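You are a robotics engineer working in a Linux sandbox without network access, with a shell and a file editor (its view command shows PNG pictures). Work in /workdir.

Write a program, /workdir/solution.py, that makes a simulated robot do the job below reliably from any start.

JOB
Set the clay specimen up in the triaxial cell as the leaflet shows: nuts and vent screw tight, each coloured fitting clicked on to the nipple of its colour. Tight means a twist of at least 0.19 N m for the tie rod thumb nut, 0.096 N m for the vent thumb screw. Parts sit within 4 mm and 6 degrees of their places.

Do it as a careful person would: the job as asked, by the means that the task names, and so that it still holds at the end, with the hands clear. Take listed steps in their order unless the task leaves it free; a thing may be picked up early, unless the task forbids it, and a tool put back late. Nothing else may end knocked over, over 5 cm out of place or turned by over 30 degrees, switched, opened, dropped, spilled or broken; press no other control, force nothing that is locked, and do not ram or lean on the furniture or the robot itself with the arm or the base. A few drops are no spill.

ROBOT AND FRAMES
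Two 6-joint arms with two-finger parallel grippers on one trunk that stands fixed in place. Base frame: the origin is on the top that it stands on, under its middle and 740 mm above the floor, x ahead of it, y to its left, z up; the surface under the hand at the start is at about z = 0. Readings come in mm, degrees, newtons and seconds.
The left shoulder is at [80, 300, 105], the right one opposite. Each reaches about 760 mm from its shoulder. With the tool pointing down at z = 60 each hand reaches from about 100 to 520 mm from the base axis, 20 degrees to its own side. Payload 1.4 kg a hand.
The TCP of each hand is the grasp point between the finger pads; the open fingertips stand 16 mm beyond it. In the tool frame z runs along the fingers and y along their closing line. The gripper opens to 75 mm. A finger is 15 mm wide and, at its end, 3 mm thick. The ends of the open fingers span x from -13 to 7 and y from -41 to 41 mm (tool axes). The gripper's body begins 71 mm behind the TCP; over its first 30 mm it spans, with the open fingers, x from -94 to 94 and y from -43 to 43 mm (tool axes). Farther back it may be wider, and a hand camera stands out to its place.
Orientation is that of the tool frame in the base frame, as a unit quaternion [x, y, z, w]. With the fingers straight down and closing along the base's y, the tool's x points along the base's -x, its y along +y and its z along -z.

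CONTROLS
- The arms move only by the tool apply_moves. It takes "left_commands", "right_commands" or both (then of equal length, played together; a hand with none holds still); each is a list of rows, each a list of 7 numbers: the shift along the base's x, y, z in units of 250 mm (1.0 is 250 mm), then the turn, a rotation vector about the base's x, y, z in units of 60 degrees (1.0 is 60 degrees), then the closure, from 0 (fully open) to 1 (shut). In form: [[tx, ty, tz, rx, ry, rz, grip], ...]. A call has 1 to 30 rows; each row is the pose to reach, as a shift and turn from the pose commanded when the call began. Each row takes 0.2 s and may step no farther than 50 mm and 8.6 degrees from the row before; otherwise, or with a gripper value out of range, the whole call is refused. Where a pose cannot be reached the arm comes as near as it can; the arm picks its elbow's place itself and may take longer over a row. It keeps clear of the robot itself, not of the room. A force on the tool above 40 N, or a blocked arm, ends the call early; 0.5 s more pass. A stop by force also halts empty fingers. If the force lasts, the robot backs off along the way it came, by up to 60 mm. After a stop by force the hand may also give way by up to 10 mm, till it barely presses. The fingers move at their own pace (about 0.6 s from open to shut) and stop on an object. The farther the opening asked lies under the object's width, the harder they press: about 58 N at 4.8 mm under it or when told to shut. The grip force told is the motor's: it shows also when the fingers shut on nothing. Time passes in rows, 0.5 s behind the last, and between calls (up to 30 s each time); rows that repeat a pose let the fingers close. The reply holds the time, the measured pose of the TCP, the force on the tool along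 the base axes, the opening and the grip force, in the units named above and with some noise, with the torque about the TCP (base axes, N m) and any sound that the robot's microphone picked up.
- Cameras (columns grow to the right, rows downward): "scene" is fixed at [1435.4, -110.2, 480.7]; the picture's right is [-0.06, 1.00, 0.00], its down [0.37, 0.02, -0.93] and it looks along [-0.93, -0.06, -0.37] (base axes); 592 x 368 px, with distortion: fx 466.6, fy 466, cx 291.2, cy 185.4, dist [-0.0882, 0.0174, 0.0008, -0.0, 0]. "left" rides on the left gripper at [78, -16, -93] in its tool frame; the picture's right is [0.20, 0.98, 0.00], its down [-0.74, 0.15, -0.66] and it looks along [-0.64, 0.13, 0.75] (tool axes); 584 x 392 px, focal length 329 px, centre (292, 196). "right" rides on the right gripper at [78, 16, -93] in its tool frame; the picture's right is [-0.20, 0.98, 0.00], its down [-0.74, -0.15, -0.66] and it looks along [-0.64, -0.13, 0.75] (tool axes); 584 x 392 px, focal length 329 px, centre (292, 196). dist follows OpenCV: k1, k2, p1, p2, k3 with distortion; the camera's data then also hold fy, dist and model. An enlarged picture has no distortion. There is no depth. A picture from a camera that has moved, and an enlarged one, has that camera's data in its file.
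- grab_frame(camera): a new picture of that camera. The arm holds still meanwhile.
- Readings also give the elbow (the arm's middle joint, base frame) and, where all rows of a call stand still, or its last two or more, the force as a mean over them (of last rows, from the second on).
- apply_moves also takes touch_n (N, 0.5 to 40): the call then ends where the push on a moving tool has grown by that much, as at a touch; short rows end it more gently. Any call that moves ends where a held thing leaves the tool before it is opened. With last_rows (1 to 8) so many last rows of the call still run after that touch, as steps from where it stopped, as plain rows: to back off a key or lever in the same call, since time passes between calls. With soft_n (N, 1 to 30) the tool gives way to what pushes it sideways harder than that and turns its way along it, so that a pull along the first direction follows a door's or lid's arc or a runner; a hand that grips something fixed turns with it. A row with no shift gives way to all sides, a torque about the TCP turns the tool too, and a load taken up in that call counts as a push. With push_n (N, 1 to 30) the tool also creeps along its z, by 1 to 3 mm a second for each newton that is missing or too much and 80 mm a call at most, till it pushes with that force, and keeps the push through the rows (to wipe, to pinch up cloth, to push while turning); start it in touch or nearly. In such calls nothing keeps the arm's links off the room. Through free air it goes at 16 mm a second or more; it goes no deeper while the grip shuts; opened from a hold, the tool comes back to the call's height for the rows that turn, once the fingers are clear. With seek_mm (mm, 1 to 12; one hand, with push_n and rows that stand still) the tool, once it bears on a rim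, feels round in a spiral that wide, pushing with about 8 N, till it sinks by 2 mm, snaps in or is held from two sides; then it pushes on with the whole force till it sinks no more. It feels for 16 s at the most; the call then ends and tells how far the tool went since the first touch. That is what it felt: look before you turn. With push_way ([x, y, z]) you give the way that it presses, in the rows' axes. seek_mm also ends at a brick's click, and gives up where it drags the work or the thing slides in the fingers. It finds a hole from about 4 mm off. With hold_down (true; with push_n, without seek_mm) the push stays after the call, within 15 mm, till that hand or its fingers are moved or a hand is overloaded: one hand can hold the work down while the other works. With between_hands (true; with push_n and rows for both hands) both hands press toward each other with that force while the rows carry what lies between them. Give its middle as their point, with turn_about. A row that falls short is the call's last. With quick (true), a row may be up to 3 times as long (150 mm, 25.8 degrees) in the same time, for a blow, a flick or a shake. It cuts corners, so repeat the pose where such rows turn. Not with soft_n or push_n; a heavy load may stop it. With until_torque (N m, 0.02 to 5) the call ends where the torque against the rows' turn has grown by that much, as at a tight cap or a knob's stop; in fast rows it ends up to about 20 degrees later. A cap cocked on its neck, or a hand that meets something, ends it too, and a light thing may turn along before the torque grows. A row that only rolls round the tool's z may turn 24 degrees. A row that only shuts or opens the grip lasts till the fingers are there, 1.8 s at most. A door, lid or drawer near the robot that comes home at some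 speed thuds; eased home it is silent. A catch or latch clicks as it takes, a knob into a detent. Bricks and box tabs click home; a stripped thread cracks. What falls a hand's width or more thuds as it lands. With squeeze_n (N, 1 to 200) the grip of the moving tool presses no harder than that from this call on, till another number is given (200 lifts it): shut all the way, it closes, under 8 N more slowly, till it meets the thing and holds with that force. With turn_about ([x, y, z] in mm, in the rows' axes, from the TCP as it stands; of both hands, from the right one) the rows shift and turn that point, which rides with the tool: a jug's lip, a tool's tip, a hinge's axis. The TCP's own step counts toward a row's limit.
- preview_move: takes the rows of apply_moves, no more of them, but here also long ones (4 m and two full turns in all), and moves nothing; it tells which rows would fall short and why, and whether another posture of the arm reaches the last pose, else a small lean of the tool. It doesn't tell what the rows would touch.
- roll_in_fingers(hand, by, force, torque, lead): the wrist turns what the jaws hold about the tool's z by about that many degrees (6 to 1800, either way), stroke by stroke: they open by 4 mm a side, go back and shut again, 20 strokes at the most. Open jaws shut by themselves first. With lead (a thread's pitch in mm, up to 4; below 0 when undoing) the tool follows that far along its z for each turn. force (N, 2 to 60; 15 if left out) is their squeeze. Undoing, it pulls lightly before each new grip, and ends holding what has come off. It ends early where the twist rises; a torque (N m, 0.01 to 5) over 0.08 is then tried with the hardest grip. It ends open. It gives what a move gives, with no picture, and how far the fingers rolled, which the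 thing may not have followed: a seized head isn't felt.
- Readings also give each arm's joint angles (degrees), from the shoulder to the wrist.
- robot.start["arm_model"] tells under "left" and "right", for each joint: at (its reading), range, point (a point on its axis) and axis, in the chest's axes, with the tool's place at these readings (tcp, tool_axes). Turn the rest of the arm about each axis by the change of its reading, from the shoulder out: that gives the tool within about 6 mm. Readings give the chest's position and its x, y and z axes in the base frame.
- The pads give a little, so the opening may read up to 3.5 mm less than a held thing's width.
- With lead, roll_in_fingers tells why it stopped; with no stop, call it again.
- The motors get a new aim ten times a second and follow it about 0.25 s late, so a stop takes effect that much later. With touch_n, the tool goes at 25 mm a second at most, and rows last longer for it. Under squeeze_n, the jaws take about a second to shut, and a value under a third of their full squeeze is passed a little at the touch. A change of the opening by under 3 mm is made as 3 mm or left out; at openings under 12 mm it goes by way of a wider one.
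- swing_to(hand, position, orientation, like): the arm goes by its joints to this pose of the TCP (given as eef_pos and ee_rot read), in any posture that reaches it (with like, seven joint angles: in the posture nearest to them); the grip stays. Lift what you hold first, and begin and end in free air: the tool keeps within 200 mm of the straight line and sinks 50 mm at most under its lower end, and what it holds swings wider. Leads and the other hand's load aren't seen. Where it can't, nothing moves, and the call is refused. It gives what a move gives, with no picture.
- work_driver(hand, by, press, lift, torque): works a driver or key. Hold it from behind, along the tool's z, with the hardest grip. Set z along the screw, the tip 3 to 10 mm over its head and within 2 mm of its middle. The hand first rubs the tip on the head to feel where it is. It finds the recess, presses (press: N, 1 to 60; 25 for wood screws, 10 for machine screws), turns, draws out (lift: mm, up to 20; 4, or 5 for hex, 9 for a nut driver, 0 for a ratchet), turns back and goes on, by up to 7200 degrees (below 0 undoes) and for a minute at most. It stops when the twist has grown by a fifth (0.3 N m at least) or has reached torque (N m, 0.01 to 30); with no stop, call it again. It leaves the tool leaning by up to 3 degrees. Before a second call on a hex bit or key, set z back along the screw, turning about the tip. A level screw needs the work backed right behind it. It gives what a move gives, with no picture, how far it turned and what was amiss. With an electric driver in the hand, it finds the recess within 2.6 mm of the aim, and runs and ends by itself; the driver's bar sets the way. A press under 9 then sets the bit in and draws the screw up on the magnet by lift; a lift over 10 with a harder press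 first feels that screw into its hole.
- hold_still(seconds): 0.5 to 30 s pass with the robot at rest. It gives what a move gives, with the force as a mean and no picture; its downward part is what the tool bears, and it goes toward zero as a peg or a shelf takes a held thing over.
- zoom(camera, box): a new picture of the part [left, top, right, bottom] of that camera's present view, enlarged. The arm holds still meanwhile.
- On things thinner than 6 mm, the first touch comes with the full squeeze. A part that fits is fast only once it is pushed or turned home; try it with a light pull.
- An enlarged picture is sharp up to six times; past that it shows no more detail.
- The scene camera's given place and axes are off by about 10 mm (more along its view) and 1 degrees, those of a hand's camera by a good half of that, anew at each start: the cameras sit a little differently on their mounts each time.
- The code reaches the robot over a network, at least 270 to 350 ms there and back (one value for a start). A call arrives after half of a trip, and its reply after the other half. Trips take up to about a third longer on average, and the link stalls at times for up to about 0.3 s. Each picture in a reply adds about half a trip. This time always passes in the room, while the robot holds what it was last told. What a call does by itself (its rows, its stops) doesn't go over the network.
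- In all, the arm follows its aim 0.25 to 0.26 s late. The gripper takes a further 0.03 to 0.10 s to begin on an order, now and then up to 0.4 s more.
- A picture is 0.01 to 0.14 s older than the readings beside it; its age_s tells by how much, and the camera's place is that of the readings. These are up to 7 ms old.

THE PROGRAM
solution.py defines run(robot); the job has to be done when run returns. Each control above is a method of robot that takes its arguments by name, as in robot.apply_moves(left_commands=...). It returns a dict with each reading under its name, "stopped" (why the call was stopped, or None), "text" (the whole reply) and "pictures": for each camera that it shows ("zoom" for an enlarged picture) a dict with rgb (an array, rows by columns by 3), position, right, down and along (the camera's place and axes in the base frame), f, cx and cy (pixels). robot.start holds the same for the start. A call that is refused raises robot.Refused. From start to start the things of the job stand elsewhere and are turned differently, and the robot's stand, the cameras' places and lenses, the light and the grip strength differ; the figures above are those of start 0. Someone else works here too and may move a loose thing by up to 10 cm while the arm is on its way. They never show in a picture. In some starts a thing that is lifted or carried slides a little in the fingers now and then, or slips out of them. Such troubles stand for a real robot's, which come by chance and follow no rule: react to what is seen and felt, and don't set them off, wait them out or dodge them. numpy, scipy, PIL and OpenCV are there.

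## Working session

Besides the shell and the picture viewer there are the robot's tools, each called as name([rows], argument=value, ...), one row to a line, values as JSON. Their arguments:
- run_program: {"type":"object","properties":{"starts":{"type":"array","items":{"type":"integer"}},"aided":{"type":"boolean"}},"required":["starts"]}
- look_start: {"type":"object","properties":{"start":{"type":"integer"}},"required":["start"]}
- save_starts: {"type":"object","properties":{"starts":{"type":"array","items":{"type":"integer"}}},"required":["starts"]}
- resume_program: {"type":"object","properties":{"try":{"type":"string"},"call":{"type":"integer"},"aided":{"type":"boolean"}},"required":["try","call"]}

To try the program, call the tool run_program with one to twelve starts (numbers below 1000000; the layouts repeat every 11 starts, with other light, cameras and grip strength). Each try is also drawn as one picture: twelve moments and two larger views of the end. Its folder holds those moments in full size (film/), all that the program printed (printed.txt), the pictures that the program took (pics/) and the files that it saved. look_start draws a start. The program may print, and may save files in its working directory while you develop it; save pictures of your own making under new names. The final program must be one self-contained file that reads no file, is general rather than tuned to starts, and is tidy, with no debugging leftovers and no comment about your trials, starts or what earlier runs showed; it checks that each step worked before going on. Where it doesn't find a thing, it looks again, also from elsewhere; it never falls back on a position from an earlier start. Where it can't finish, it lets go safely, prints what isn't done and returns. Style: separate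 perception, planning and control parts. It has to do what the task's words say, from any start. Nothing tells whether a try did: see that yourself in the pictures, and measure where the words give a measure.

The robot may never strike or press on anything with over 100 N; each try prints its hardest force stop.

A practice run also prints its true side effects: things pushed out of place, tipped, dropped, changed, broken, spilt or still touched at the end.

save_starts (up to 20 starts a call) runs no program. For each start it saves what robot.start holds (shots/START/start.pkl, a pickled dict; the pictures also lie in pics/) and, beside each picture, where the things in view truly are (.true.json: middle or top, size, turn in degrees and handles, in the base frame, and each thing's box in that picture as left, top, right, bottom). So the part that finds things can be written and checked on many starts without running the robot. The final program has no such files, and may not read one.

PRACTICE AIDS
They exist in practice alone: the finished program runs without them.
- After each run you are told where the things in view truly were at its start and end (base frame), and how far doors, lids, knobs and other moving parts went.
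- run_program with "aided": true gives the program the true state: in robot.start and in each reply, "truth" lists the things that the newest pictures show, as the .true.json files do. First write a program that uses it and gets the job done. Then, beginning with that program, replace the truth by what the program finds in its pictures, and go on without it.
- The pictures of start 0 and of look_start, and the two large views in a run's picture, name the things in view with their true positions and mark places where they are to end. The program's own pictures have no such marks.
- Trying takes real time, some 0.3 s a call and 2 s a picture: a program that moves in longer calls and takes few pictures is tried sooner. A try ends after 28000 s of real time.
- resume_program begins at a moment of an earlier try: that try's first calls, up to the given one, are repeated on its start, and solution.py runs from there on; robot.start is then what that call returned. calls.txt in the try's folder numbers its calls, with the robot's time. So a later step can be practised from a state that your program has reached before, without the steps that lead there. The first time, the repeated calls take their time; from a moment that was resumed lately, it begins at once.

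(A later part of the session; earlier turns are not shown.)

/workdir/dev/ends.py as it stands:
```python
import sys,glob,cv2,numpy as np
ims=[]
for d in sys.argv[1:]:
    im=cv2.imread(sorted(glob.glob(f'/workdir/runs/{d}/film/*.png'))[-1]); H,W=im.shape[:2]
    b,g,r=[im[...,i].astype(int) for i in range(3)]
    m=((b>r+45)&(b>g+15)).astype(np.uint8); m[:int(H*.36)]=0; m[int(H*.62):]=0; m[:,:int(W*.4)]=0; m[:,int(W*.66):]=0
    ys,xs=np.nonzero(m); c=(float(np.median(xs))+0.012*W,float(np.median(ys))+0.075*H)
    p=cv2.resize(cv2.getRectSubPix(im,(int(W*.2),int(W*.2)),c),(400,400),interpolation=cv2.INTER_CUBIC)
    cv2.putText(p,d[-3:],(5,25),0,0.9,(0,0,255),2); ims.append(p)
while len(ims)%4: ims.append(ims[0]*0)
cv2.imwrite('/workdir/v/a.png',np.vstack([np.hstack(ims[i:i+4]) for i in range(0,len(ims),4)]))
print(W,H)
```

run_program(starts=[435,436,437,438,439,440,441,442,443,444,445])

```text
start 435: the program ran to its end; ended at 2533 s after 1489 calls; force stops 0; side effects: none; picture: runs/087_start435/film.png
truly, at the start (base frame, mm): triaxial cell base middle [417.0, -126.0, 99.0], turned 128.0 degrees; porous disc middle [762.0, -222.0, 20.0], turned 134.0 degrees; porous disc middle [713.0, -172.0, 20.0], turned 134.0 degrees; triaxial specimen middle [569.0, -25.0, 38.0], turned 160.0 degrees; loading pad middle [664.0, -122.0, 24.0], turned 134.0 degrees; cell chamber middle [468.0, -302.0, 71.0], turned 129.0 degrees; cell head middle [667.0, -357.0, 18.0], turned 128.0 degrees; tie rod washer middle [275.0, -2.0, 19.0], turned 143.0 degrees; tie rod washer middle [227.0, 34.0, 19.0], turned 143.0 degrees; loading ram middle [87.0, 52.0, 53.0], turned 143.0 degrees; tie rod thumb nut middle [233.0, -58.0, 16.0], turned 143.0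 degrees; tie rod thumb nut middle [185.0, -22.0, 16.0], turned 143.0 degrees; tie rod thumb nut middle [137.0, 14.0, 16.0], turned 143.0 degrees; vent thumb screw middle [129.0, 108.0, 35.0], turned 143.0 degrees; cell line coupler middle [273.0, 183.0, 17.0], turned 134.0 degrees; back line coupler middle [400.0, 112.0, 17.0], turned 136.0 degrees
truly, at the end (base frame, mm): triaxial cell base middle [417.0, -126.0, 99.0], turned 128.0 degrees; porous disc middle [396.0, -142.0, 126.0], turned 119.0 degrees; porous disc middle [396.0, -143.0, 42.0], turned 112.0 degrees; triaxial specimen middle [396.0, -144.0, 84.0], turned 143.0 degrees; loading pad middle [396.0, -144.0, 138.0], turned 62.0 degrees; cell chamber middle [395.0, -143.0, 93.0], turned 133.0 degrees; cell head middle [395.0, -143.0, 181.0], turned 128.0 degrees; tie rod washer middle [349.0, -178.0, 178.0], turned 119.0 degrees; tie rod washer middle [449.0, -165.0, 178.0], turned 106.0 degrees; tie rod washer middle [387.0, -85.0, 178.0], turned 97.0 degrees; loading ram middle [395.0, -143.0, 191.0], turned 77.0 degrees; tie rod thumb nut middle [350.0, -178.0, 188.0], turned 100.0 degrees; tie rod thumb nut middle [449.0, -165.0, 188.0], turned 89.0 degrees; tie rod thumb nut middle [388.0, -85.0, 188.0], turned 33.0 degrees; vent thumb screw middle [421.0, -123.0, 192.0], turned 40.0 degrees; cell line coupler middle [508.0, -121.0, 44.0], turned 92.0 degrees

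start 436: the program ran to its end; ended at 2300 s after 1423 calls; force stops 0; side effects: none; picture: runs/087_start436/film.png
truly, at the start (base frame, mm): triaxial cell base middle [396.0, -94.0, 99.0], turned 130.0 degrees; porous disc middle [800.0, -287.0, 20.0], turned 144.0 degrees; porous disc middle [743.0, -246.0, 20.0], turned 144.0 degrees; triaxial specimen middle [616.0, -8.0, 38.0], turned 105.0 degrees; loading pad middle [687.0, -205.0, 24.0], turned 144.0 degrees; cell chamber middle [530.0, -196.0, 71.0], turned 130.0 degrees; cell head middle [659.0, -379.0, 18.0], turned 158.0 degrees; tie rod washer middle [303.0, 90.0, 19.0], turned 143.0 degrees; tie rod washer middle [255.0, 127.0, 19.0], turned 143.0 degrees; loading ram middle [116.0, 144.0, 53.0], turned 143.0 degrees; tie rod thumb nut middle [261.0, 35.0, 16.0], turned 143.0 degrees; tie rod thumb nut middle [213.0, 71.0, 16.0], turned 143.0 degrees; tie rod thumb nut middle [165.0, 107.0, 16.0], turned 143.0 degrees; vent thumb screw middle [158.0, 200.0, 35.0], turned 143.0 degrees; cell line coupler middle [378.0, 212.0, 17.0], turned 168.0 degrees; back line coupler middle [458.0, 135.0, 17.0], turned 129.0 degrees
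truly, at the end (base frame, mm): triaxial cell base middle [396.0, -94.0, 99.0], turned 130.0 degrees; porous disc middle [376.0, -113.0, 126.0], turned 128.0 degrees; porous disc middle [375.0, -113.0, 42.0], turned 131.0 degrees; triaxial specimen middle [376.0, -111.0, 84.0], turned 82.0 degrees; loading pad middle [376.0, -111.0, 138.0], turned 147.0 degrees; cell chamber middle [375.0, -112.0, 93.0], turned 101.0 degrees; cell head middle [375.0, -112.0, 181.0], turned 130.0 degrees; tie rod washer middle [429.0, -132.0, 178.0], turned 109.0 degrees; tie rod washer middle [330.0, -149.0, 178.0], turned 97.0 degrees; tie rod washer middle [366.0, -55.0, 178.0], turned 109.0 degrees; loading ram middle [374.0, -112.0, 191.0], turned 89.0 degrees; tie rod thumb nut middle [430.0, -132.0, 188.0], turned 93.0 degrees; tie rod thumb nut middle [331.0, -149.0, 188.0], turned 94.0 degrees; tie rod thumb nut middle [366.0, -55.0, 188.0], turned 44.0 degrees; vent thumb screw middle [400.0, -91.0, 192.0], turned 42.0 degrees; cell line coupler middle [487.0, -87.0, 44.0], turned 145.0 degrees

start 437: the program ran to its end; ended at 2500 s after 1449 calls; force stops 0; side effects: none; picture: runs/087_start437/film.png
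truly, at the start (base frame, mm): triaxial cell base middle [474.0, -62.0, 99.0], turned 146.0 degrees; porous disc middle [753.0, -283.0, 20.0], turned 108.0 degrees; porous disc middle [732.0, -216.0, 20.0], turned 108.0 degrees; triaxial specimen middle [621.0, -118.0, 38.0], turned 127.0 degrees; loading pad middle [710.0, -150.0, 24.0], turned 108.0 degrees; cell chamber middle [551.0, -231.0, 71.0], turned 127.0 degrees; cell head middle [614.0, -384.0, 18.0], turned 127.0 degrees; loading ram middle [124.0, 159.0, 53.0], turned 121.0 degrees; tie rod thumb nut middle [217.0, 3.0, 16.0], turned 121.0 degrees; tie rod thumb nut middle [186.0, 54.0, 16.0], turned 121.0 degrees; tie rod thumb nut middle [155.0, 106.0, 16.0], turned 121.0 degrees; vent thumb screw middle [184.0, 195.0, 35.0], turned 121.0 degrees; cell line coupler middle [431.0, 169.0, 17.0], turned 155.0 degrees; back line coupler middle [408.0, 122.0, 17.0], turned 147.0 degrees; pore pressure sensor middle [345.0, 168.0, 25.0], turned 110.0 degrees; leaflet middle [420.0, -516.0, 133.0], turned 130.0 degrees
truly, at the end (base frame, mm): triaxial cell base middle [473.0, -62.0, 99.0], turned 146.0 degrees; porous disc middle [458.0, -87.0, 126.0], turned 95.0 degrees; porous disc middle [459.0, -86.0, 42.0], turned 85.0 degrees; triaxial specimen middle [458.0, -86.0, 84.0], turned 81.0 degrees; loading pad middle [459.0, -86.0, 138.0], turned 119.0 degrees; cell chamber middle [458.0, -86.0, 93.0], turned 145.0 degrees; cell head middle [458.0, -86.0, 181.0], turned 146.0 degrees; tie rod washer middle [432.0, -33.0, 178.0], turned 103.0 degrees; tie rod washer middle [426.0, -133.0, 178.0], turned 85.0 degrees; tie rod washer middle [515.0, -89.0, 178.0], turned 72.0 degrees; loading ram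 middle [457.0, -86.0, 191.0], turned 67.0 degrees; tie rod thumb nut middle [426.0, -134.0, 188.0], turned 77.0 degrees; tie rod thumb nut middle [432.0, -33.0, 188.0], turned 50.0 degrees; tie rod thumb nut middle [516.0, -89.0, 188.0], turned 62.0 degrees; vent thumb screw middle [476.0, -58.0, 192.0], turned 46.0 degrees; cell line coupler middle [558.0, -29.0, 44.0], turned 150.0 degrees

start 438: the program ran to its end; ended at 2370 s after 1425 calls; force stops 0; side effects: none; picture: runs/087_start438/film.png
truly, at the start (base frame, mm): triaxial cell base middle [413.0, -98.0, 99.0], turned 143.0 degrees; porous disc middle [802.0, -278.0, 20.0], turned 129.0 degrees; porous disc middle [758.0, -223.0, 20.0], turned 129.0 degrees; triaxial specimen middle [641.0, -69.0, 38.0], turned 147.0 degrees; loading pad middle [714.0, -169.0, 24.0], turned 129.0 degrees; cell chamber middle [509.0, -277.0, 71.0], turned 97.0 degrees; cell head middle [656.0, -381.0, 18.0], turned 139.0 degrees; tie rod washer middle [286.0, 21.0, 19.0], turned 116.0 degrees; tie rod washer middle [259.0, 74.0, 19.0], turned 116.0 degrees; loading ram middle [142.0, 152.0, 53.0], turned 116.0 degrees; tie rod thumb nut middle [224.0, -11.0, 16.0], turned 116.0 degrees; tie rod thumb nut middle [197.0, 43.0, 16.0], turned 116.0 degrees; tie rod thumb nut middle [170.0, 97.0, 16.0], turned 116.0 degrees; vent thumb screw middle [205.0, 183.0, 35.0], turned 116.0 degrees; cell line coupler middle [342.0, 178.0, 17.0], turned 156.0 degrees; back line coupler middle [411.0, 121.0, 17.0], turned 103.0 degrees
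truly, at the end (base frame, mm): triaxial cell base middle [413.0, -98.0, 99.0], turned 143.0 degrees; porous disc middle [397.0, -120.0, 126.0], turned 128.0 degrees; porous disc middle [398.0, -120.0, 42.0], turned 128.0 degrees; triaxial specimen middle [398.0, -120.0, 84.0], turned 110.0 degrees; loading pad middle [396.0, -122.0, 138.0], turned 136.0 degrees; cell chamber middle [397.0, -121.0, 93.0], turned 105.0 degrees; cell head middle [396.0, -121.0, 181.0], turned 143.0 degrees; tie rod washer middle [362.0, -167.0, 178.0], turned 93.0 degrees; tie rod washer middle [373.0, -68.0, 178.0], turned 93.0 degrees; tie rod washer middle [454.0, -127.0, 178.0], turned 74.0 degrees; loading ram middle [396.0, -121.0, 191.0], turned 69.0 degrees; tie rod thumb nut middle [362.0, -167.0, 188.0], turned 70.0 degrees; tie rod thumb nut middle [454.0, -127.0, 188.0], turned 65.0 degrees; tie rod thumb nut middle [373.0, -67.0, 188.0], turned 41.0 degrees; vent thumb screw middle [416.0, -94.0, 192.0], turned 45.0 degrees; cell line coupler middle [499.0, -70.0, 44.0], turned 144.0 degrees

start 439: the program ran to its end; ended at 2565 s after 1487 calls; force stops 0; side effects: none; picture: runs/087_start439/film.png
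truly, at the start (base frame, mm): triaxial cell base middle [409.0, -94.0, 99.0], turned 145.0 degrees; porous disc middle [815.0, -264.0, 20.0], turned 128.0 degrees; porous disc middle [772.0, -209.0, 20.0], turned 128.0 degrees; triaxial specimen middle [648.0, -73.0, 38.0], turned 166.0 degrees; loading pad middle [729.0, -154.0, 24.0], turned 128.0 degrees; cell chamber middle [545.0, -268.0, 71.0], turned 119.0 degrees; cell head middle [668.0, -375.0, 18.0], turned 141.0 degrees; loading ram middle [123.0, 129.0, 53.0], turned 121.0 degrees; tie rod thumb nut middle [217.0, -26.0, 16.0], turned 121.0 degrees; tie rod thumb nut middle [186.0, 25.0, 16.0], turned 121.0 degrees; tie rod thumb nut middle [155.0, 76.0, 16.0], turned 121.0 degrees; vent thumb screw middle [183.0, 166.0, 35.0], turned 121.0 degrees; cell line coupler middle [400.0, 222.0, 17.0], turned 120.0 degrees; back line coupler middle [493.0, 89.0, 17.0], turned 119.0 degrees; pore pressure sensor middle [453.0, 174.0, 25.0], turned 161.0 degrees; leaflet middle [466.0, -519.0, 133.0], turned 124.0 degrees
truly, at the end (base frame, mm): triaxial cell base middle [408.0, -94.0, 99.0], turned 145.0 degrees; porous disc middle [393.0, -117.0, 126.0], turned 152.0 degrees; porous disc middle [393.0, -117.0, 42.0], turned 158.0 degrees; triaxial specimen middle [392.0, -117.0, 84.0], turned 123.0 degrees; loading pad middle [392.0, -116.0, 138.0], turned 164.0 degrees; cell chamber middle [392.0, -117.0, 93.0], turned 140.0 degrees; cell head middle [391.0, -117.0, 181.0], turned 145.0 degrees; tie rod washer middle [358.0, -164.0, 178.0], turned 91.0 degrees; tie rod washer middle [450.0, -123.0, 178.0], turned 92.0 degrees; tie rod washer middle [368.0, -64.0, 178.0], turned 90.0 degrees; loading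 ram middle [391.0, -117.0, 191.0], turned 69.0 degrees; tie rod thumb nut middle [359.0, -164.0, 188.0], turned 76.0 degrees; tie rod thumb nut middle [450.0, -122.0, 188.0], turned 68.0 degrees; tie rod thumb nut middle [368.0, -64.0, 188.0], turned 38.0 degrees; vent thumb screw middle [411.0, -90.0, 192.0], turned 46.0 degrees; cell line coupler middle [494.0, -64.0, 44.0], turned 89.0 degrees

start 440: the program ran to its end; ended at 2475 s after 1467 calls; force stops 0; side effects: none; picture: runs/087_start440/film.png
truly, at the start (base frame, mm): triaxial cell base middle [466.0, -96.0, 99.0], turned 136.0 degrees; porous disc middle [789.0, -250.0, 20.0], turned 145.0 degrees; porous disc middle [732.0, -209.0, 20.0], turned 145.0 degrees; triaxial specimen middle [587.0, -209.0, 38.0], turned 117.0 degrees; loading pad middle [675.0, -169.0, 24.0], turned 145.0 degrees; cell chamber middle [508.0, -280.0, 71.0], turned 135.0 degrees; cell head middle [676.0, -386.0, 18.0], turned 129.0 degrees; tie rod washer middle [271.0, 20.0, 19.0], turned 146.0 degrees; tie rod washer middle [222.0, 54.0, 19.0], turned 146.0 degrees; loading ram middle [81.0, 65.0, 53.0], turned 146.0 degrees; tie rod thumb nut middle [232.0, -38.0, 16.0], turned 146.0 degrees; tie rod thumb nut middle [182.0, -4.0, 16.0], turned 146.0 degrees; tie rod thumb nut middle [133.0, 30.0, 16.0], turned 146.0 degrees; vent thumb screw middle [121.0, 123.0, 35.0], turned 146.0 degrees; cell line coupler middle [354.0, 198.0, 17.0], turned 131.0 degrees; back line coupler middle [445.0, 121.0, 17.0], turned 154.0 degrees
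truly, at the end (base frame, mm): triaxial cell base middle [466.0, -96.0, 99.0], turned 136.0 degrees; porous disc middle [448.0, -117.0, 126.0], turned 137.0 degrees; porous disc middle [447.0, -115.0, 42.0], turned 136.0 degrees; triaxial specimen middle [448.0, -116.0, 84.0], turned 98.0 degrees; loading pad middle [448.0, -117.0, 138.0], turned 132.0 degrees; cell chamber middle [446.0, -116.0, 93.0], turned 128.0 degrees; cell head middle [446.0, -116.0, 181.0], turned 137.0 degrees; tie rod washer middle [503.0, -130.0, 179.0], turned 117.0 degrees; tie rod washer middle [406.0, -158.0, 178.0], turned 86.0 degrees; tie rod washer middle [430.0, -61.0, 178.0], turned 79.0 degrees; loading ram middle [446.0, -116.0, 191.0], turned 74.0 degrees; tie rod thumb nut middle [503.0, -130.0, 188.0], turned 164.0 degrees; tie rod thumb nut middle [407.0, -158.0, 188.0], turned 96.0 degrees; tie rod thumb nut middle [430.0, -61.0, 188.0], turned 29.0 degrees; vent thumb screw middle [469.0, -92.0, 192.0], turned 43.0 degrees; cell line coupler middle [555.0, -78.0, 44.0], turned 136.0 degrees

start 441: the program ran to its end; ended at 2489 s after 1483 calls; force stops 0; side effects: none; picture: runs/087_start441/film.png
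truly, at the start (base frame, mm): triaxial cell base middle [415.0, -95.0, 99.0], turned 145.0 degrees; porous disc middle [787.0, -209.0, 20.0], turned 143.0 degrees; porous disc middle [731.0, -167.0, 20.0], turned 143.0 degrees; triaxial specimen middle [572.0, -151.0, 38.0], turned 125.0 degrees; loading pad middle [674.0, -125.0, 24.0], turned 143.0 degrees; cell chamber middle [501.0, -281.0, 71.0], turned 145.0 degrees; cell head middle [666.0, -387.0, 18.0], turned 167.0 degrees; loading ram middle [110.0, 66.0, 53.0], turned 153.0 degrees; tie rod thumb nut middle [272.0, -17.0, 16.0], turned 153.0 degrees; tie rod thumb nut middle [219.0, 10.0, 16.0], turned 153.0 degrees; tie rod thumb nut middle [165.0, 38.0, 16.0], turned 153.0 degrees; vent thumb screw middle [142.0, 128.0, 35.0], turned 153.0 degrees; cell line coupler middle [318.0, 226.0, 17.0], turned 124.0 degrees; back line coupler middle [432.0, 111.0, 17.0], turned 152.0 degrees; pore pressure sensor middle [330.0, 132.0, 25.0], turned 168.0 degrees; leaflet middle [441.0, -508.0, 133.0], turned 126.0 degrees
truly, at the end (base frame, mm): triaxial cell base middle [414.0, -95.0, 99.0], turned 145.0 degrees; porous disc middle [399.0, -117.0, 126.0], turned 133.0 degrees; porous disc middle [400.0, -117.0, 42.0], turned 133.0 degrees; triaxial specimen middle [398.0, -117.0, 84.0], turned 89.0 degrees; loading pad middle [398.0, -117.0, 138.0], turned 138.0 degrees; cell chamber middle [397.0, -118.0, 93.0], turned 167.0 degrees; cell head middle [398.0, -117.0, 181.0], turned 144.0 degrees; tie rod washer middle [364.0, -164.0, 178.0], turned 124.0 degrees; tie rod washer middle [455.0, -123.0, 178.0], turned 115.0 degrees; tie rod washer middle [374.0, -65.0, 178.0], turned 99.0 degrees;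 loading ram middle [398.0, -117.0, 191.0], turned 99.0 degrees; tie rod thumb nut middle [365.0, -164.0, 188.0], turned 114.0 degrees; tie rod thumb nut middle [456.0, -123.0, 188.0], turned 100.0 degrees; tie rod thumb nut middle [374.0, -64.0, 188.0], turned 26.0 degrees; vent thumb screw middle [417.0, -91.0, 192.0], turned 47.0 degrees; cell line coupler middle [500.0, -64.0, 44.0], turned 87.0 degrees

start 442: the program ran to its end; ended at 2310 s after 1364 calls; force stops 0; side effects: none; picture: runs/087_start442/film.png
truly, at the start (base frame, mm): triaxial cell base middle [426.0, -92.0, 99.0], turned 124.0 degrees; porous disc middle [779.0, -273.0, 20.0], turned 120.0 degrees; porous disc middle [744.0, -212.0, 20.0], turned 120.0 degrees; triaxial specimen middle [645.0, -62.0, 38.0], turned 151.0 degrees; loading pad middle [708.0, -152.0, 24.0], turned 120.0 degrees; cell chamber middle [547.0, -238.0, 71.0], turned 146.0 degrees; cell head middle [644.0, -351.0, 18.0], turned 137.0 degrees; tie rod washer middle [285.0, 41.0, 19.0], turned 122.0 degrees; loading ram middle [128.0, 158.0, 53.0], turned 122.0 degrees; tie rod thumb nut middle [225.0, 4.0, 16.0], turned 122.0 degrees; tie rod thumb nut middle [193.0, 54.0, 16.0], turned 122.0 degrees; tie rod thumb nut middle [161.0, 105.0, 16.0], turned 122.0 degrees; vent thumb screw middle [187.0, 195.0, 35.0], turned 122.0 degrees; cell line coupler middle [343.0, 177.0, 17.0], turned 109.0 degrees; back line coupler middle [444.0, 130.0, 17.0], turned 118.0 degrees; pore pressure sensor middle [444.0, 197.0, 25.0], turned 135.0 degrees
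truly, at the end (base frame, mm): triaxial cell base middle [426.0, -92.0, 99.0], turned 124.0 degrees; porous disc middle [404.0, -108.0, 126.0], turned 100.0 degrees; porous disc middle [403.0, -109.0, 42.0], turned 100.0 degrees; triaxial specimen middle [404.0, -108.0, 84.0], turned 82.0 degrees; loading pad middle [403.0, -109.0, 138.0], turned 113.0 degrees; cell chamber middle [403.0, -108.0, 93.0], turned 132.0 degrees; cell head middle [402.0, -107.0, 182.0], turned 124.0 degrees; tie rod washer middle [354.0, -140.0, 178.0], turned 91.0 degrees; tie rod washer middle [454.0, -133.0, 179.0], turned 92.0 degrees; tie rod washer middle [399.0, -49.0, 178.0], turned 93.0 degrees; loading ram middle [402.0, -108.0, 191.0], turned 74.0 degrees; tie rod thumb nut middle [355.0, -140.0, 188.0], turned 92.0 degrees; tie rod thumb nut middle [455.0, -133.0, 188.0], turned 119.0 degrees; tie rod thumb nut middle [399.0, -50.0, 188.0], turned 36.0 degrees; vent thumb screw middle [430.0, -89.0, 192.0], turned 48.0 degrees; cell line coupler middle [517.0, -94.0, 44.0], turned 97.0 degrees

start 443: the program ran to its end; ended at 2868 s after 1746 calls; force stops 0; side effects: none; picture: runs/087_start443/film.png
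truly, at the start (base frame, mm): triaxial cell base middle [413.0, -122.0, 99.0], turned 147.0 degrees; porous disc middle [773.0, -315.0, 20.0], turned 117.0 degrees; porous disc middle [741.0, -253.0, 20.0], turned 117.0 degrees; triaxial specimen middle [631.0, -25.0, 38.0], turned 157.0 degrees; loading pad middle [710.0, -190.0, 24.0], turned 117.0 degrees; cell chamber middle [556.0, -274.0, 71.0], turned 143.0 degrees; cell head middle [644.0, -413.0, 18.0], turned 136.0 degrees; tie rod washer middle [306.0, 62.0, 19.0], turned 145.0 degrees; tie rod washer middle [257.0, 97.0, 19.0], turned 145.0 degrees; loading ram middle [117.0, 111.0, 53.0], turned 145.0 degrees; tie rod thumb nut middle [265.0, 5.0, 16.0], turned 145.0 degrees; tie rod thumb nut middle [216.0, 40.0, 16.0], turned 145.0 degrees; tie rod thumb nut middle [167.0, 75.0, 16.0], turned 145.0 degrees; vent thumb screw middle [158.0, 168.0, 35.0], turned 145.0 degrees; cell line coupler middle [350.0, 212.0, 17.0], turned 169.0 degrees; back line coupler middle [455.0, 73.0, 17.0], turned 161.0 degrees
truly, at the end (base frame, mm): triaxial cell base middle [413.0, -122.0, 99.0], turned 147.0 degrees; porous disc middle [399.0, -145.0, 126.0], turned 101.0 degrees; porous disc middle [399.0, -145.0, 42.0], turned 96.0 degrees; triaxial specimen middle [399.0, -144.0, 84.0], turned 150.0 degrees; loading pad middle [398.0, -146.0, 138.0], turned 126.0 degrees; cell chamber middle [397.0, -145.0, 93.0], turned 151.0 degrees; cell head middle [398.0, -145.0, 181.0], turned 147.0 degrees; tie rod washer middle [456.0, -149.0, 178.0], turned 101.0 degrees; tie rod washer middle [372.0, -93.0, 178.0], turned 97.0 degrees; loading ram middle [88.0, 1.0, 9.0], turned -1.0 degrees; tie rod thumb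 nut middle [456.0, -148.0, 188.0], turned 94.0 degrees; tie rod thumb nut middle [366.0, -193.0, 188.0], turned 82.0 degrees; tie rod thumb nut middle [372.0, -93.0, 188.0], turned 28.0 degrees; vent thumb screw middle [416.0, -118.0, 192.0], turned 55.0 degrees; cell line coupler middle [498.0, -88.0, 44.0], turned 145.0 degrees; back line coupler middle [454.0, -60.0, 44.0], turned 150.0 degrees
Stopped: the ram could not be gripped. Not done: the ram

start 444: the program ran to its end; ended at 2511 s after 1479 calls; force stops 0; side effects: none; picture: runs/087_start444/film.png
truly, at the start (base frame, mm): triaxial cell base middle [431.0, -95.0, 99.0], turned 152.0 degrees; porous disc middle [746.0, -243.0, 20.0], turned 140.0 degrees; porous disc middle [692.0, -198.0, 20.0], turned 140.0 degrees; triaxial specimen middle [602.0, -16.0, 38.0], turned 128.0 degrees; loading pad middle [639.0, -153.0, 24.0], turned 140.0 degrees; cell chamber middle [578.0, -234.0, 71.0], turned 144.0 degrees; cell head middle [640.0, -374.0, 18.0], turned 136.0 degrees; tie rod washer middle [296.0, 60.0, 19.0], turned 162.0 degrees; loading ram middle [101.0, 49.0, 53.0], turned 162.0 degrees; tie rod thumb nut middle [274.0, -7.0, 16.0], turned 162.0 degrees; tie rod thumb nut middle [217.0, 11.0, 16.0], turned 162.0 degrees; vent thumb screw middle [123.0, 116.0, 35.0], turned 162.0 degrees; cell line coupler middle [336.0, 165.0, 17.0], turned 133.0 degrees; back line coupler middle [461.0, 92.0, 17.0], turned 145.0 degrees; pore pressure sensor middle [421.0, 190.0, 25.0], turned 106.0 degrees; leaflet middle [425.0, -496.0, 133.0], turned 127.0 degrees
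truly, at the end (base frame, mm): triaxial cell base middle [431.0, -95.0, 99.0], turned 152.0 degrees; porous disc middle [419.0, -121.0, 126.0], turned 130.0 degrees; porous disc middle [419.0, -120.0, 42.0], turned 118.0 degrees; triaxial specimen middle [419.0, -120.0, 84.0], turned 60.0 degrees; loading pad middle [418.0, -120.0, 138.0], turned 126.0 degrees; cell chamber middle [417.0, -120.0, 93.0], turned 161.0 degrees; cell head middle [417.0, -120.0, 181.0], turned 152.0 degrees; tie rod washer middle [475.0, -118.0, 178.0], turned 137.0 degrees; tie rod washer middle [387.0, -70.0, 178.0], turned 102.0 degrees; loading ram middle [417.0, -120.0, 191.0], turned 108.0 degrees; tie rod thumb nut middle [390.0, -171.0, 188.0], turned 118.0 degrees; tie rod thumb nut middle [476.0, -118.0, 188.0], turned 114.0 degrees; tie rod thumb nut middle [387.0, -70.0, 188.0], turned 48.0 degrees; vent thumb screw middle [433.0, -91.0, 192.0], turned 96.0 degrees; cell line coupler middle [512.0, -54.0, 44.0], turned 121.0 degrees; back line coupler middle [466.0, -30.0, 44.0], turned 137.0 degrees

start 445: the program ran to its end; ended at 2304 s after 1379 calls; force stops 0; side effects: none; picture: runs/087_start445/film.png
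truly, at the start (base frame, mm): triaxial cell base middle [421.0, -128.0, 99.0], turned 131.0 degrees; porous disc middle [762.0, -256.0, 20.0], turned 133.0 degrees; porous disc middle [714.0, -205.0, 20.0], turned 133.0 degrees; triaxial specimen middle [589.0, 15.0, 38.0], turned 127.0 degrees; loading pad middle [667.0, -154.0, 24.0], turned 133.0 degrees; cell chamber middle [569.0, -240.0, 71.0], turned 134.0 degrees; cell head middle [663.0, -366.0, 18.0], turned 135.0 degrees; tie rod washer middle [317.0, 29.0, 19.0], turned 144.0 degrees; loading ram middle [128.0, 81.0, 53.0], turned 144.0 degrees; tie rod thumb nut middle [275.0, -27.0, 16.0], turned 144.0 degrees; tie rod thumb nut middle [227.0, 8.0, 16.0], turned 144.0 degrees; tie rod thumb nut middle [178.0, 44.0, 16.0], turned 144.0 degrees; vent thumb screw middle [170.0, 137.0, 35.0], turned 144.0 degrees; cell line coupler middle [444.0, 171.0, 17.0], turned 120.0 degrees; back line coupler middle [428.0, 120.0, 17.0], turned 149.0 degrees; pore pressure sensor middle [389.0, 59.0, 25.0], turned 164.0 degrees
truly, at the end (base frame, mm): triaxial cell base middle [420.0, -128.0, 99.0], turned 131.0 degrees; porous disc middle [400.0, -146.0, 126.0], turned 132.0 degrees; porous disc middle [399.0, -146.0, 42.0], turned 132.0 degrees; triaxial specimen middle [400.0, -145.0, 84.0], turned 95.0 degrees; loading pad middle [399.0, -146.0, 138.0], turned 109.0 degrees; cell chamber middle [399.0, -146.0, 93.0], turned 121.0 degrees; cell head middle [399.0, -146.0, 181.0], turned 131.0 degrees; tie rod washer middle [454.0, -165.0, 178.0], turned 113.0 degrees; tie rod washer middle [356.0, -184.0, 178.0], turned 106.0 degrees; tie rod washer middle [388.0, -89.0, 178.0], turned 90.0 degrees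; loading ram middle [398.0, -146.0, 191.0], turned 90.0 degrees; tie rod thumb nut middle [454.0, -165.0, 188.0], turned 101.0 degrees; tie rod thumb nut middle [356.0, -184.0, 188.0], turned 95.0 degrees; tie rod thumb nut middle [388.0, -89.0, 188.0], turned 37.0 degrees; vent thumb screw middle [424.0, -124.0, 192.0], turned 37.0 degrees; cell line coupler middle [511.0, -119.0, 44.0], turned 97.0 degrees
```

```bash
cd /workdir && cp dev/real_085.py solution.py; for d in logs/087_start*; do echo "== ${d##*start}"; grep -E '!!!|## end|Traceback|left the tool' $d/log.txt | cut -c1-170 | head -12; cat runs/${d##*/}/printed.txt | head -3; done
```

```text
== 435
  !!! the washer does not go on set_washer>install>put_washer>start_on>insert 
## end t2533 c1489 real3112 cpu206
== 436
## end t2300 c1423 real2746 cpu227
== 437
## end t2500 c1449 real2850 cpu217
== 438
  call1019 t1611 stopped in row 4 (right hand): the held thing left the tool
  !!! the nut slipped out of the fingers start_nut>install>put_screw>start_on>bring>fetch>pick>pick>line>follow>play>play>pause>feel_load 
## end t2369 c1425 real2742 cpu222
== 439
## end t2565 c1487 real2969 cpu215
== 440
## end t2475 c1467 real2926 cpu210
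== 441
## end t2489 c1483 real2931 cpu228
== 442
## end t2309 c1364 real2842 cpu204
== 443
  call1387 t2331 stopped in row 5 (right hand): the held thing left the tool
  !!! the ram slipped out of the fingers set_ram>install>put_ram>start_on>go>travel>follow>play>play>pause>feel_load 
  !!! the ram could not be gripped set_ram>install>put_ram>start_on>bring>fetch 
  !!! the ram could not be gripped set_ram>install>put_ram>start_on>bring>fetch 
  !!! the ram could not be gripped set_ram>install>put_ram>start_on>bring>fetch 
  !!! the ram could not be gripped set_ram>install>put_ram>start_on>bring>fetch 
  !!! the ram could not be gripped set_ram>install>put_ram>start_on>bring>fetch 
## end t2868 c1746 real3391 cpu454
Stopped: the ram could not be gripped. Not done: the ram
== 444
  !!! the cell is not seen where it should be pile>install>put_on_pile>stack>insist -0.9,0.1,-0.7 -1.8,1.6,-0.4 -4.8,0.4,-0.1 -4.4,0.1,-0.6 -0.7,0.2,1.0 0.1,0.1,-0.0 -1.0
  call979 t1540 stopped in row 5 (right hand): the held thing left the tool
  !!! the nut slipped out of the fingers start_nut>install>put_screw>start_on>go>travel>follow>play>play>pause>feel_load 
## end t2511 c1479 real2932 cpu240
== 445
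## end t2304 c1379 real2736 cpu210
```

```bash
cd /workdir; cmp solution.py dev/real_085.py && echo "validated file in place"; sed -n '/## set_ram() try0/,/## set_ram() try2/p' logs/087_start443/log.txt | cut -c1-170 | head -40; python3 dev/ends.py 087_start4{35,36,37,38,39,40,41,42,43,44,45}; cp v/a.png v/ends087.png
```

```text
validated file in place
## set_ram() try0 t2305 c1372 real2814
  at l[345.3 299.6 297. ] miss[-3.6 -0.7 -1.9] c1373 w75.0 
  at r[115.8  90.1 135.2] miss[0.7 1.  1.5] c1376 w39.9 
  look#145 c1379 True [0.82] 0s hand[ 1.3 -2.6 -0.1][-0.1  0.1  0.2] ram[-1.6  0.2 -0. ]0
  settle 0.9 0.7,-0.5,0.0 0.8,-0.5,0.1 -0.4,-0.3,-0.7
  shut 21.2 miss[-0.2 -0.2 -2.4] F22.4
  close_on ram az84 t45 True
  in_hand#146 c1386  [] 0s grasp[-0.8 -4.   0.4][-3.   0.7 -0. ]
  call1387 t2331 stopped in row 5 (right hand): the held thing left the tool
  !!! the ram slipped out of the fingers set_ram>install>put_ram>start_on>go>travel>follow>play>play>pause>feel_load 
## set_ram() try1 t2333 c1388 real2830
  at r[151.2 -11.5 131.5] miss[-0.1  0.4 -2.1] c1391 w74.4 
  search#147 c1405 0.25 [0.87] 9s ram[0. 0. 0.]0
  at r[208.6 -11.2 136.6] miss[-1.6  0.1 -1.1] c1407 w74.4 
  search#148 c1421 0.33 [0.84] 11s ram[150.6 -45.    6. ]125
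  at r[208.1 -94.9 170.3] miss[0.5 0.8 1. ] c1423 w74.4 
  search#149 c1437 0.38 [0.93] 11s ram[81.8 17.  22. ]-20
  search#150 c1452 0.48 [0.94] 11s ram[-392.2   36.3  -22. ]106
  at r[142.7 -82.7 129.9] miss[-1.5  0.1 -2.2] c1454 w74.4 
  search#151 c1468 0.38 [0.94] 8s ram[ 82.  -12.2   0. ]-80
  at r[ 255.1 -151.   164.5] miss[-0.6 -0.3 -1.7] c1470 w74.4 
  search#152 c1484 0.51 [0.95] 13s ram[ 460. -573.    0.]-124
  at l[348.8 298.5 292. ] miss[-1.3 -1.5 -3. ] c1485 w75.0 
  HANDY
  at r[ 426.1 -398.4  130.5] miss[ 0.4  1.2 -1.3] c1487 w74.4 
  search#153 c1501 0.57 [1.0] 10s ram[-33.4  25.7  -0. ]-176
  at l[348.8 298.9 291.6] miss[-1.3 -1.  -3.5] c1502 w75.0 
  HANDY
  at r[ 413.6 -397.9  165.2] miss[-0.8  0.7 -1. ] c1504 w74.4 
  search#154 c1518 0.54 [0.96] 10s ram[-0.   0.5  0. ]0
  at l[348.9 299.1 291.8] miss[-1.2 -0.8 -3.2] c1519 w75.0 
  HANDY
  at r[ 412.8 -398.   166.6] miss[ 0.7 -0.   0.5] c1521 w74.4 
  search#155 c1535 0.57 [0.96] 10s ram[-5.3  4.9  0. ]-1
  at l[348.9 299.2 291.8] miss[-1.2 -0.8 -3.2] c1536 w75.0 
  HANDY
  !!! the ram could not be gripped set_ram>install>put_ram>start_on>bring>fetch 
## set_ram() try2 t2553 c1536 real3060
640 400
```

View /workdir/v/ends087.png

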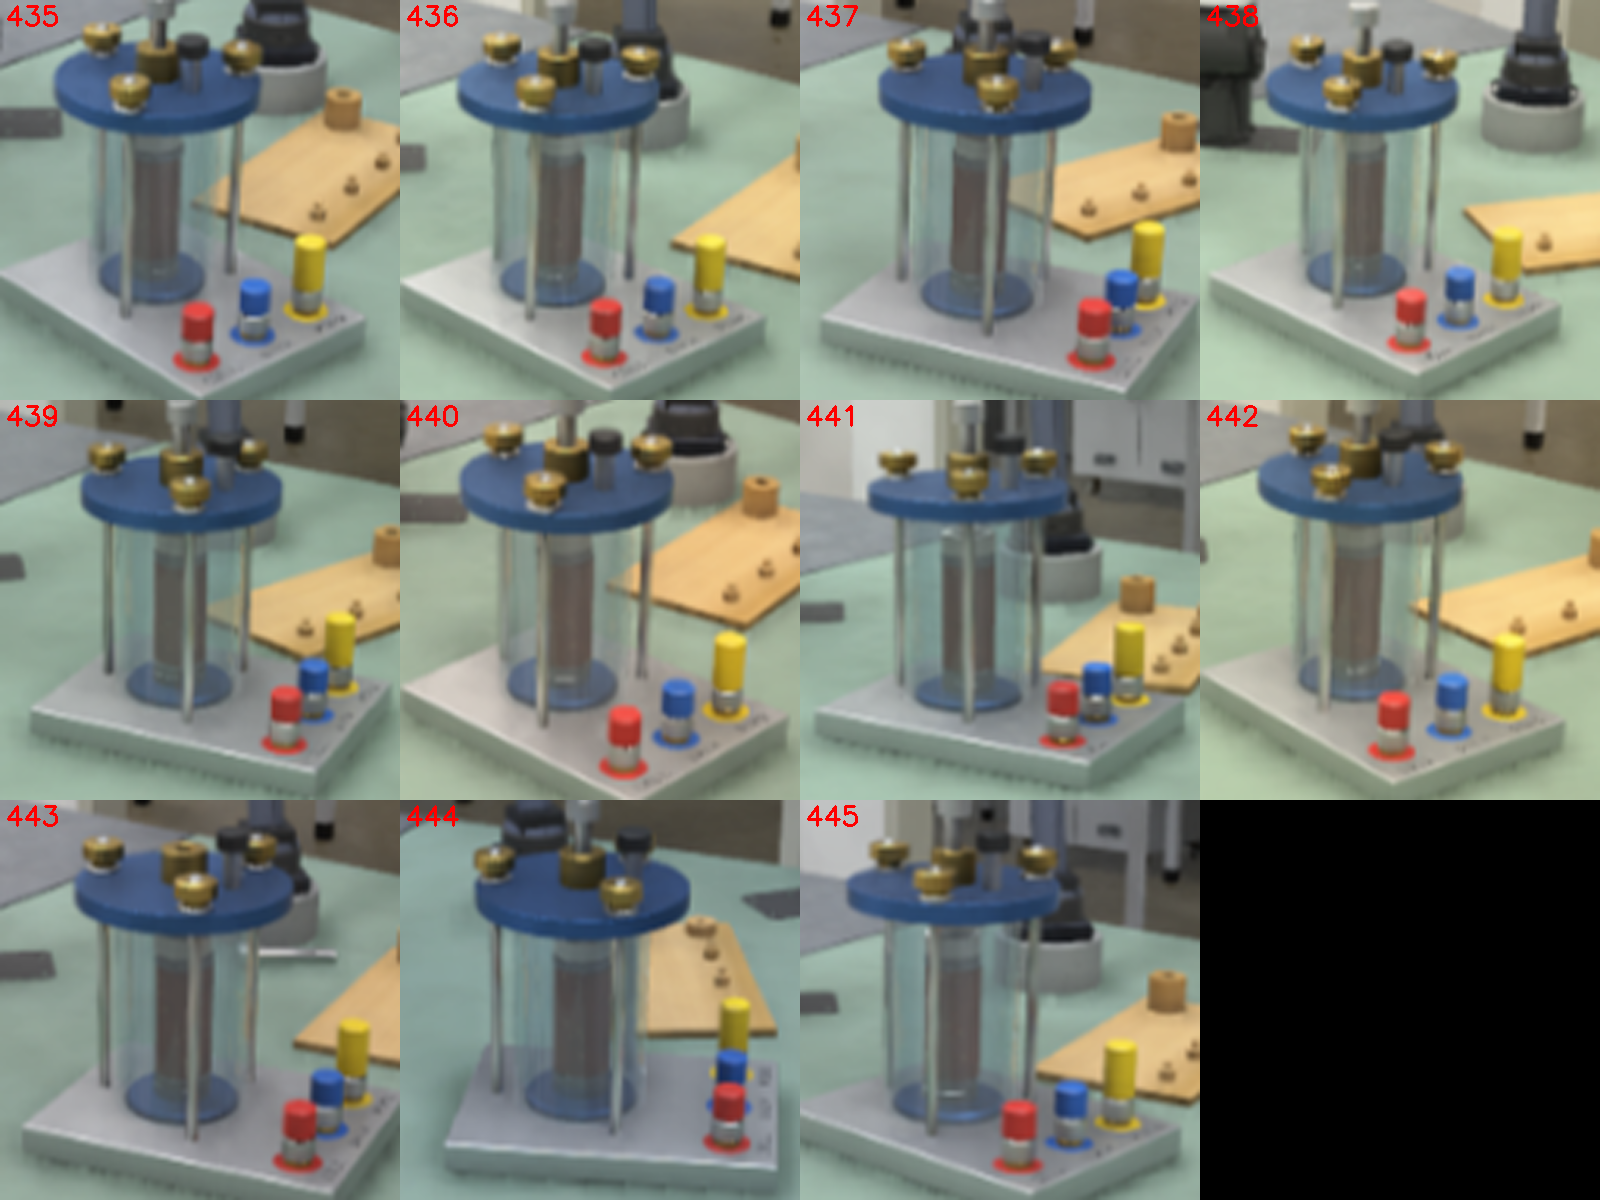

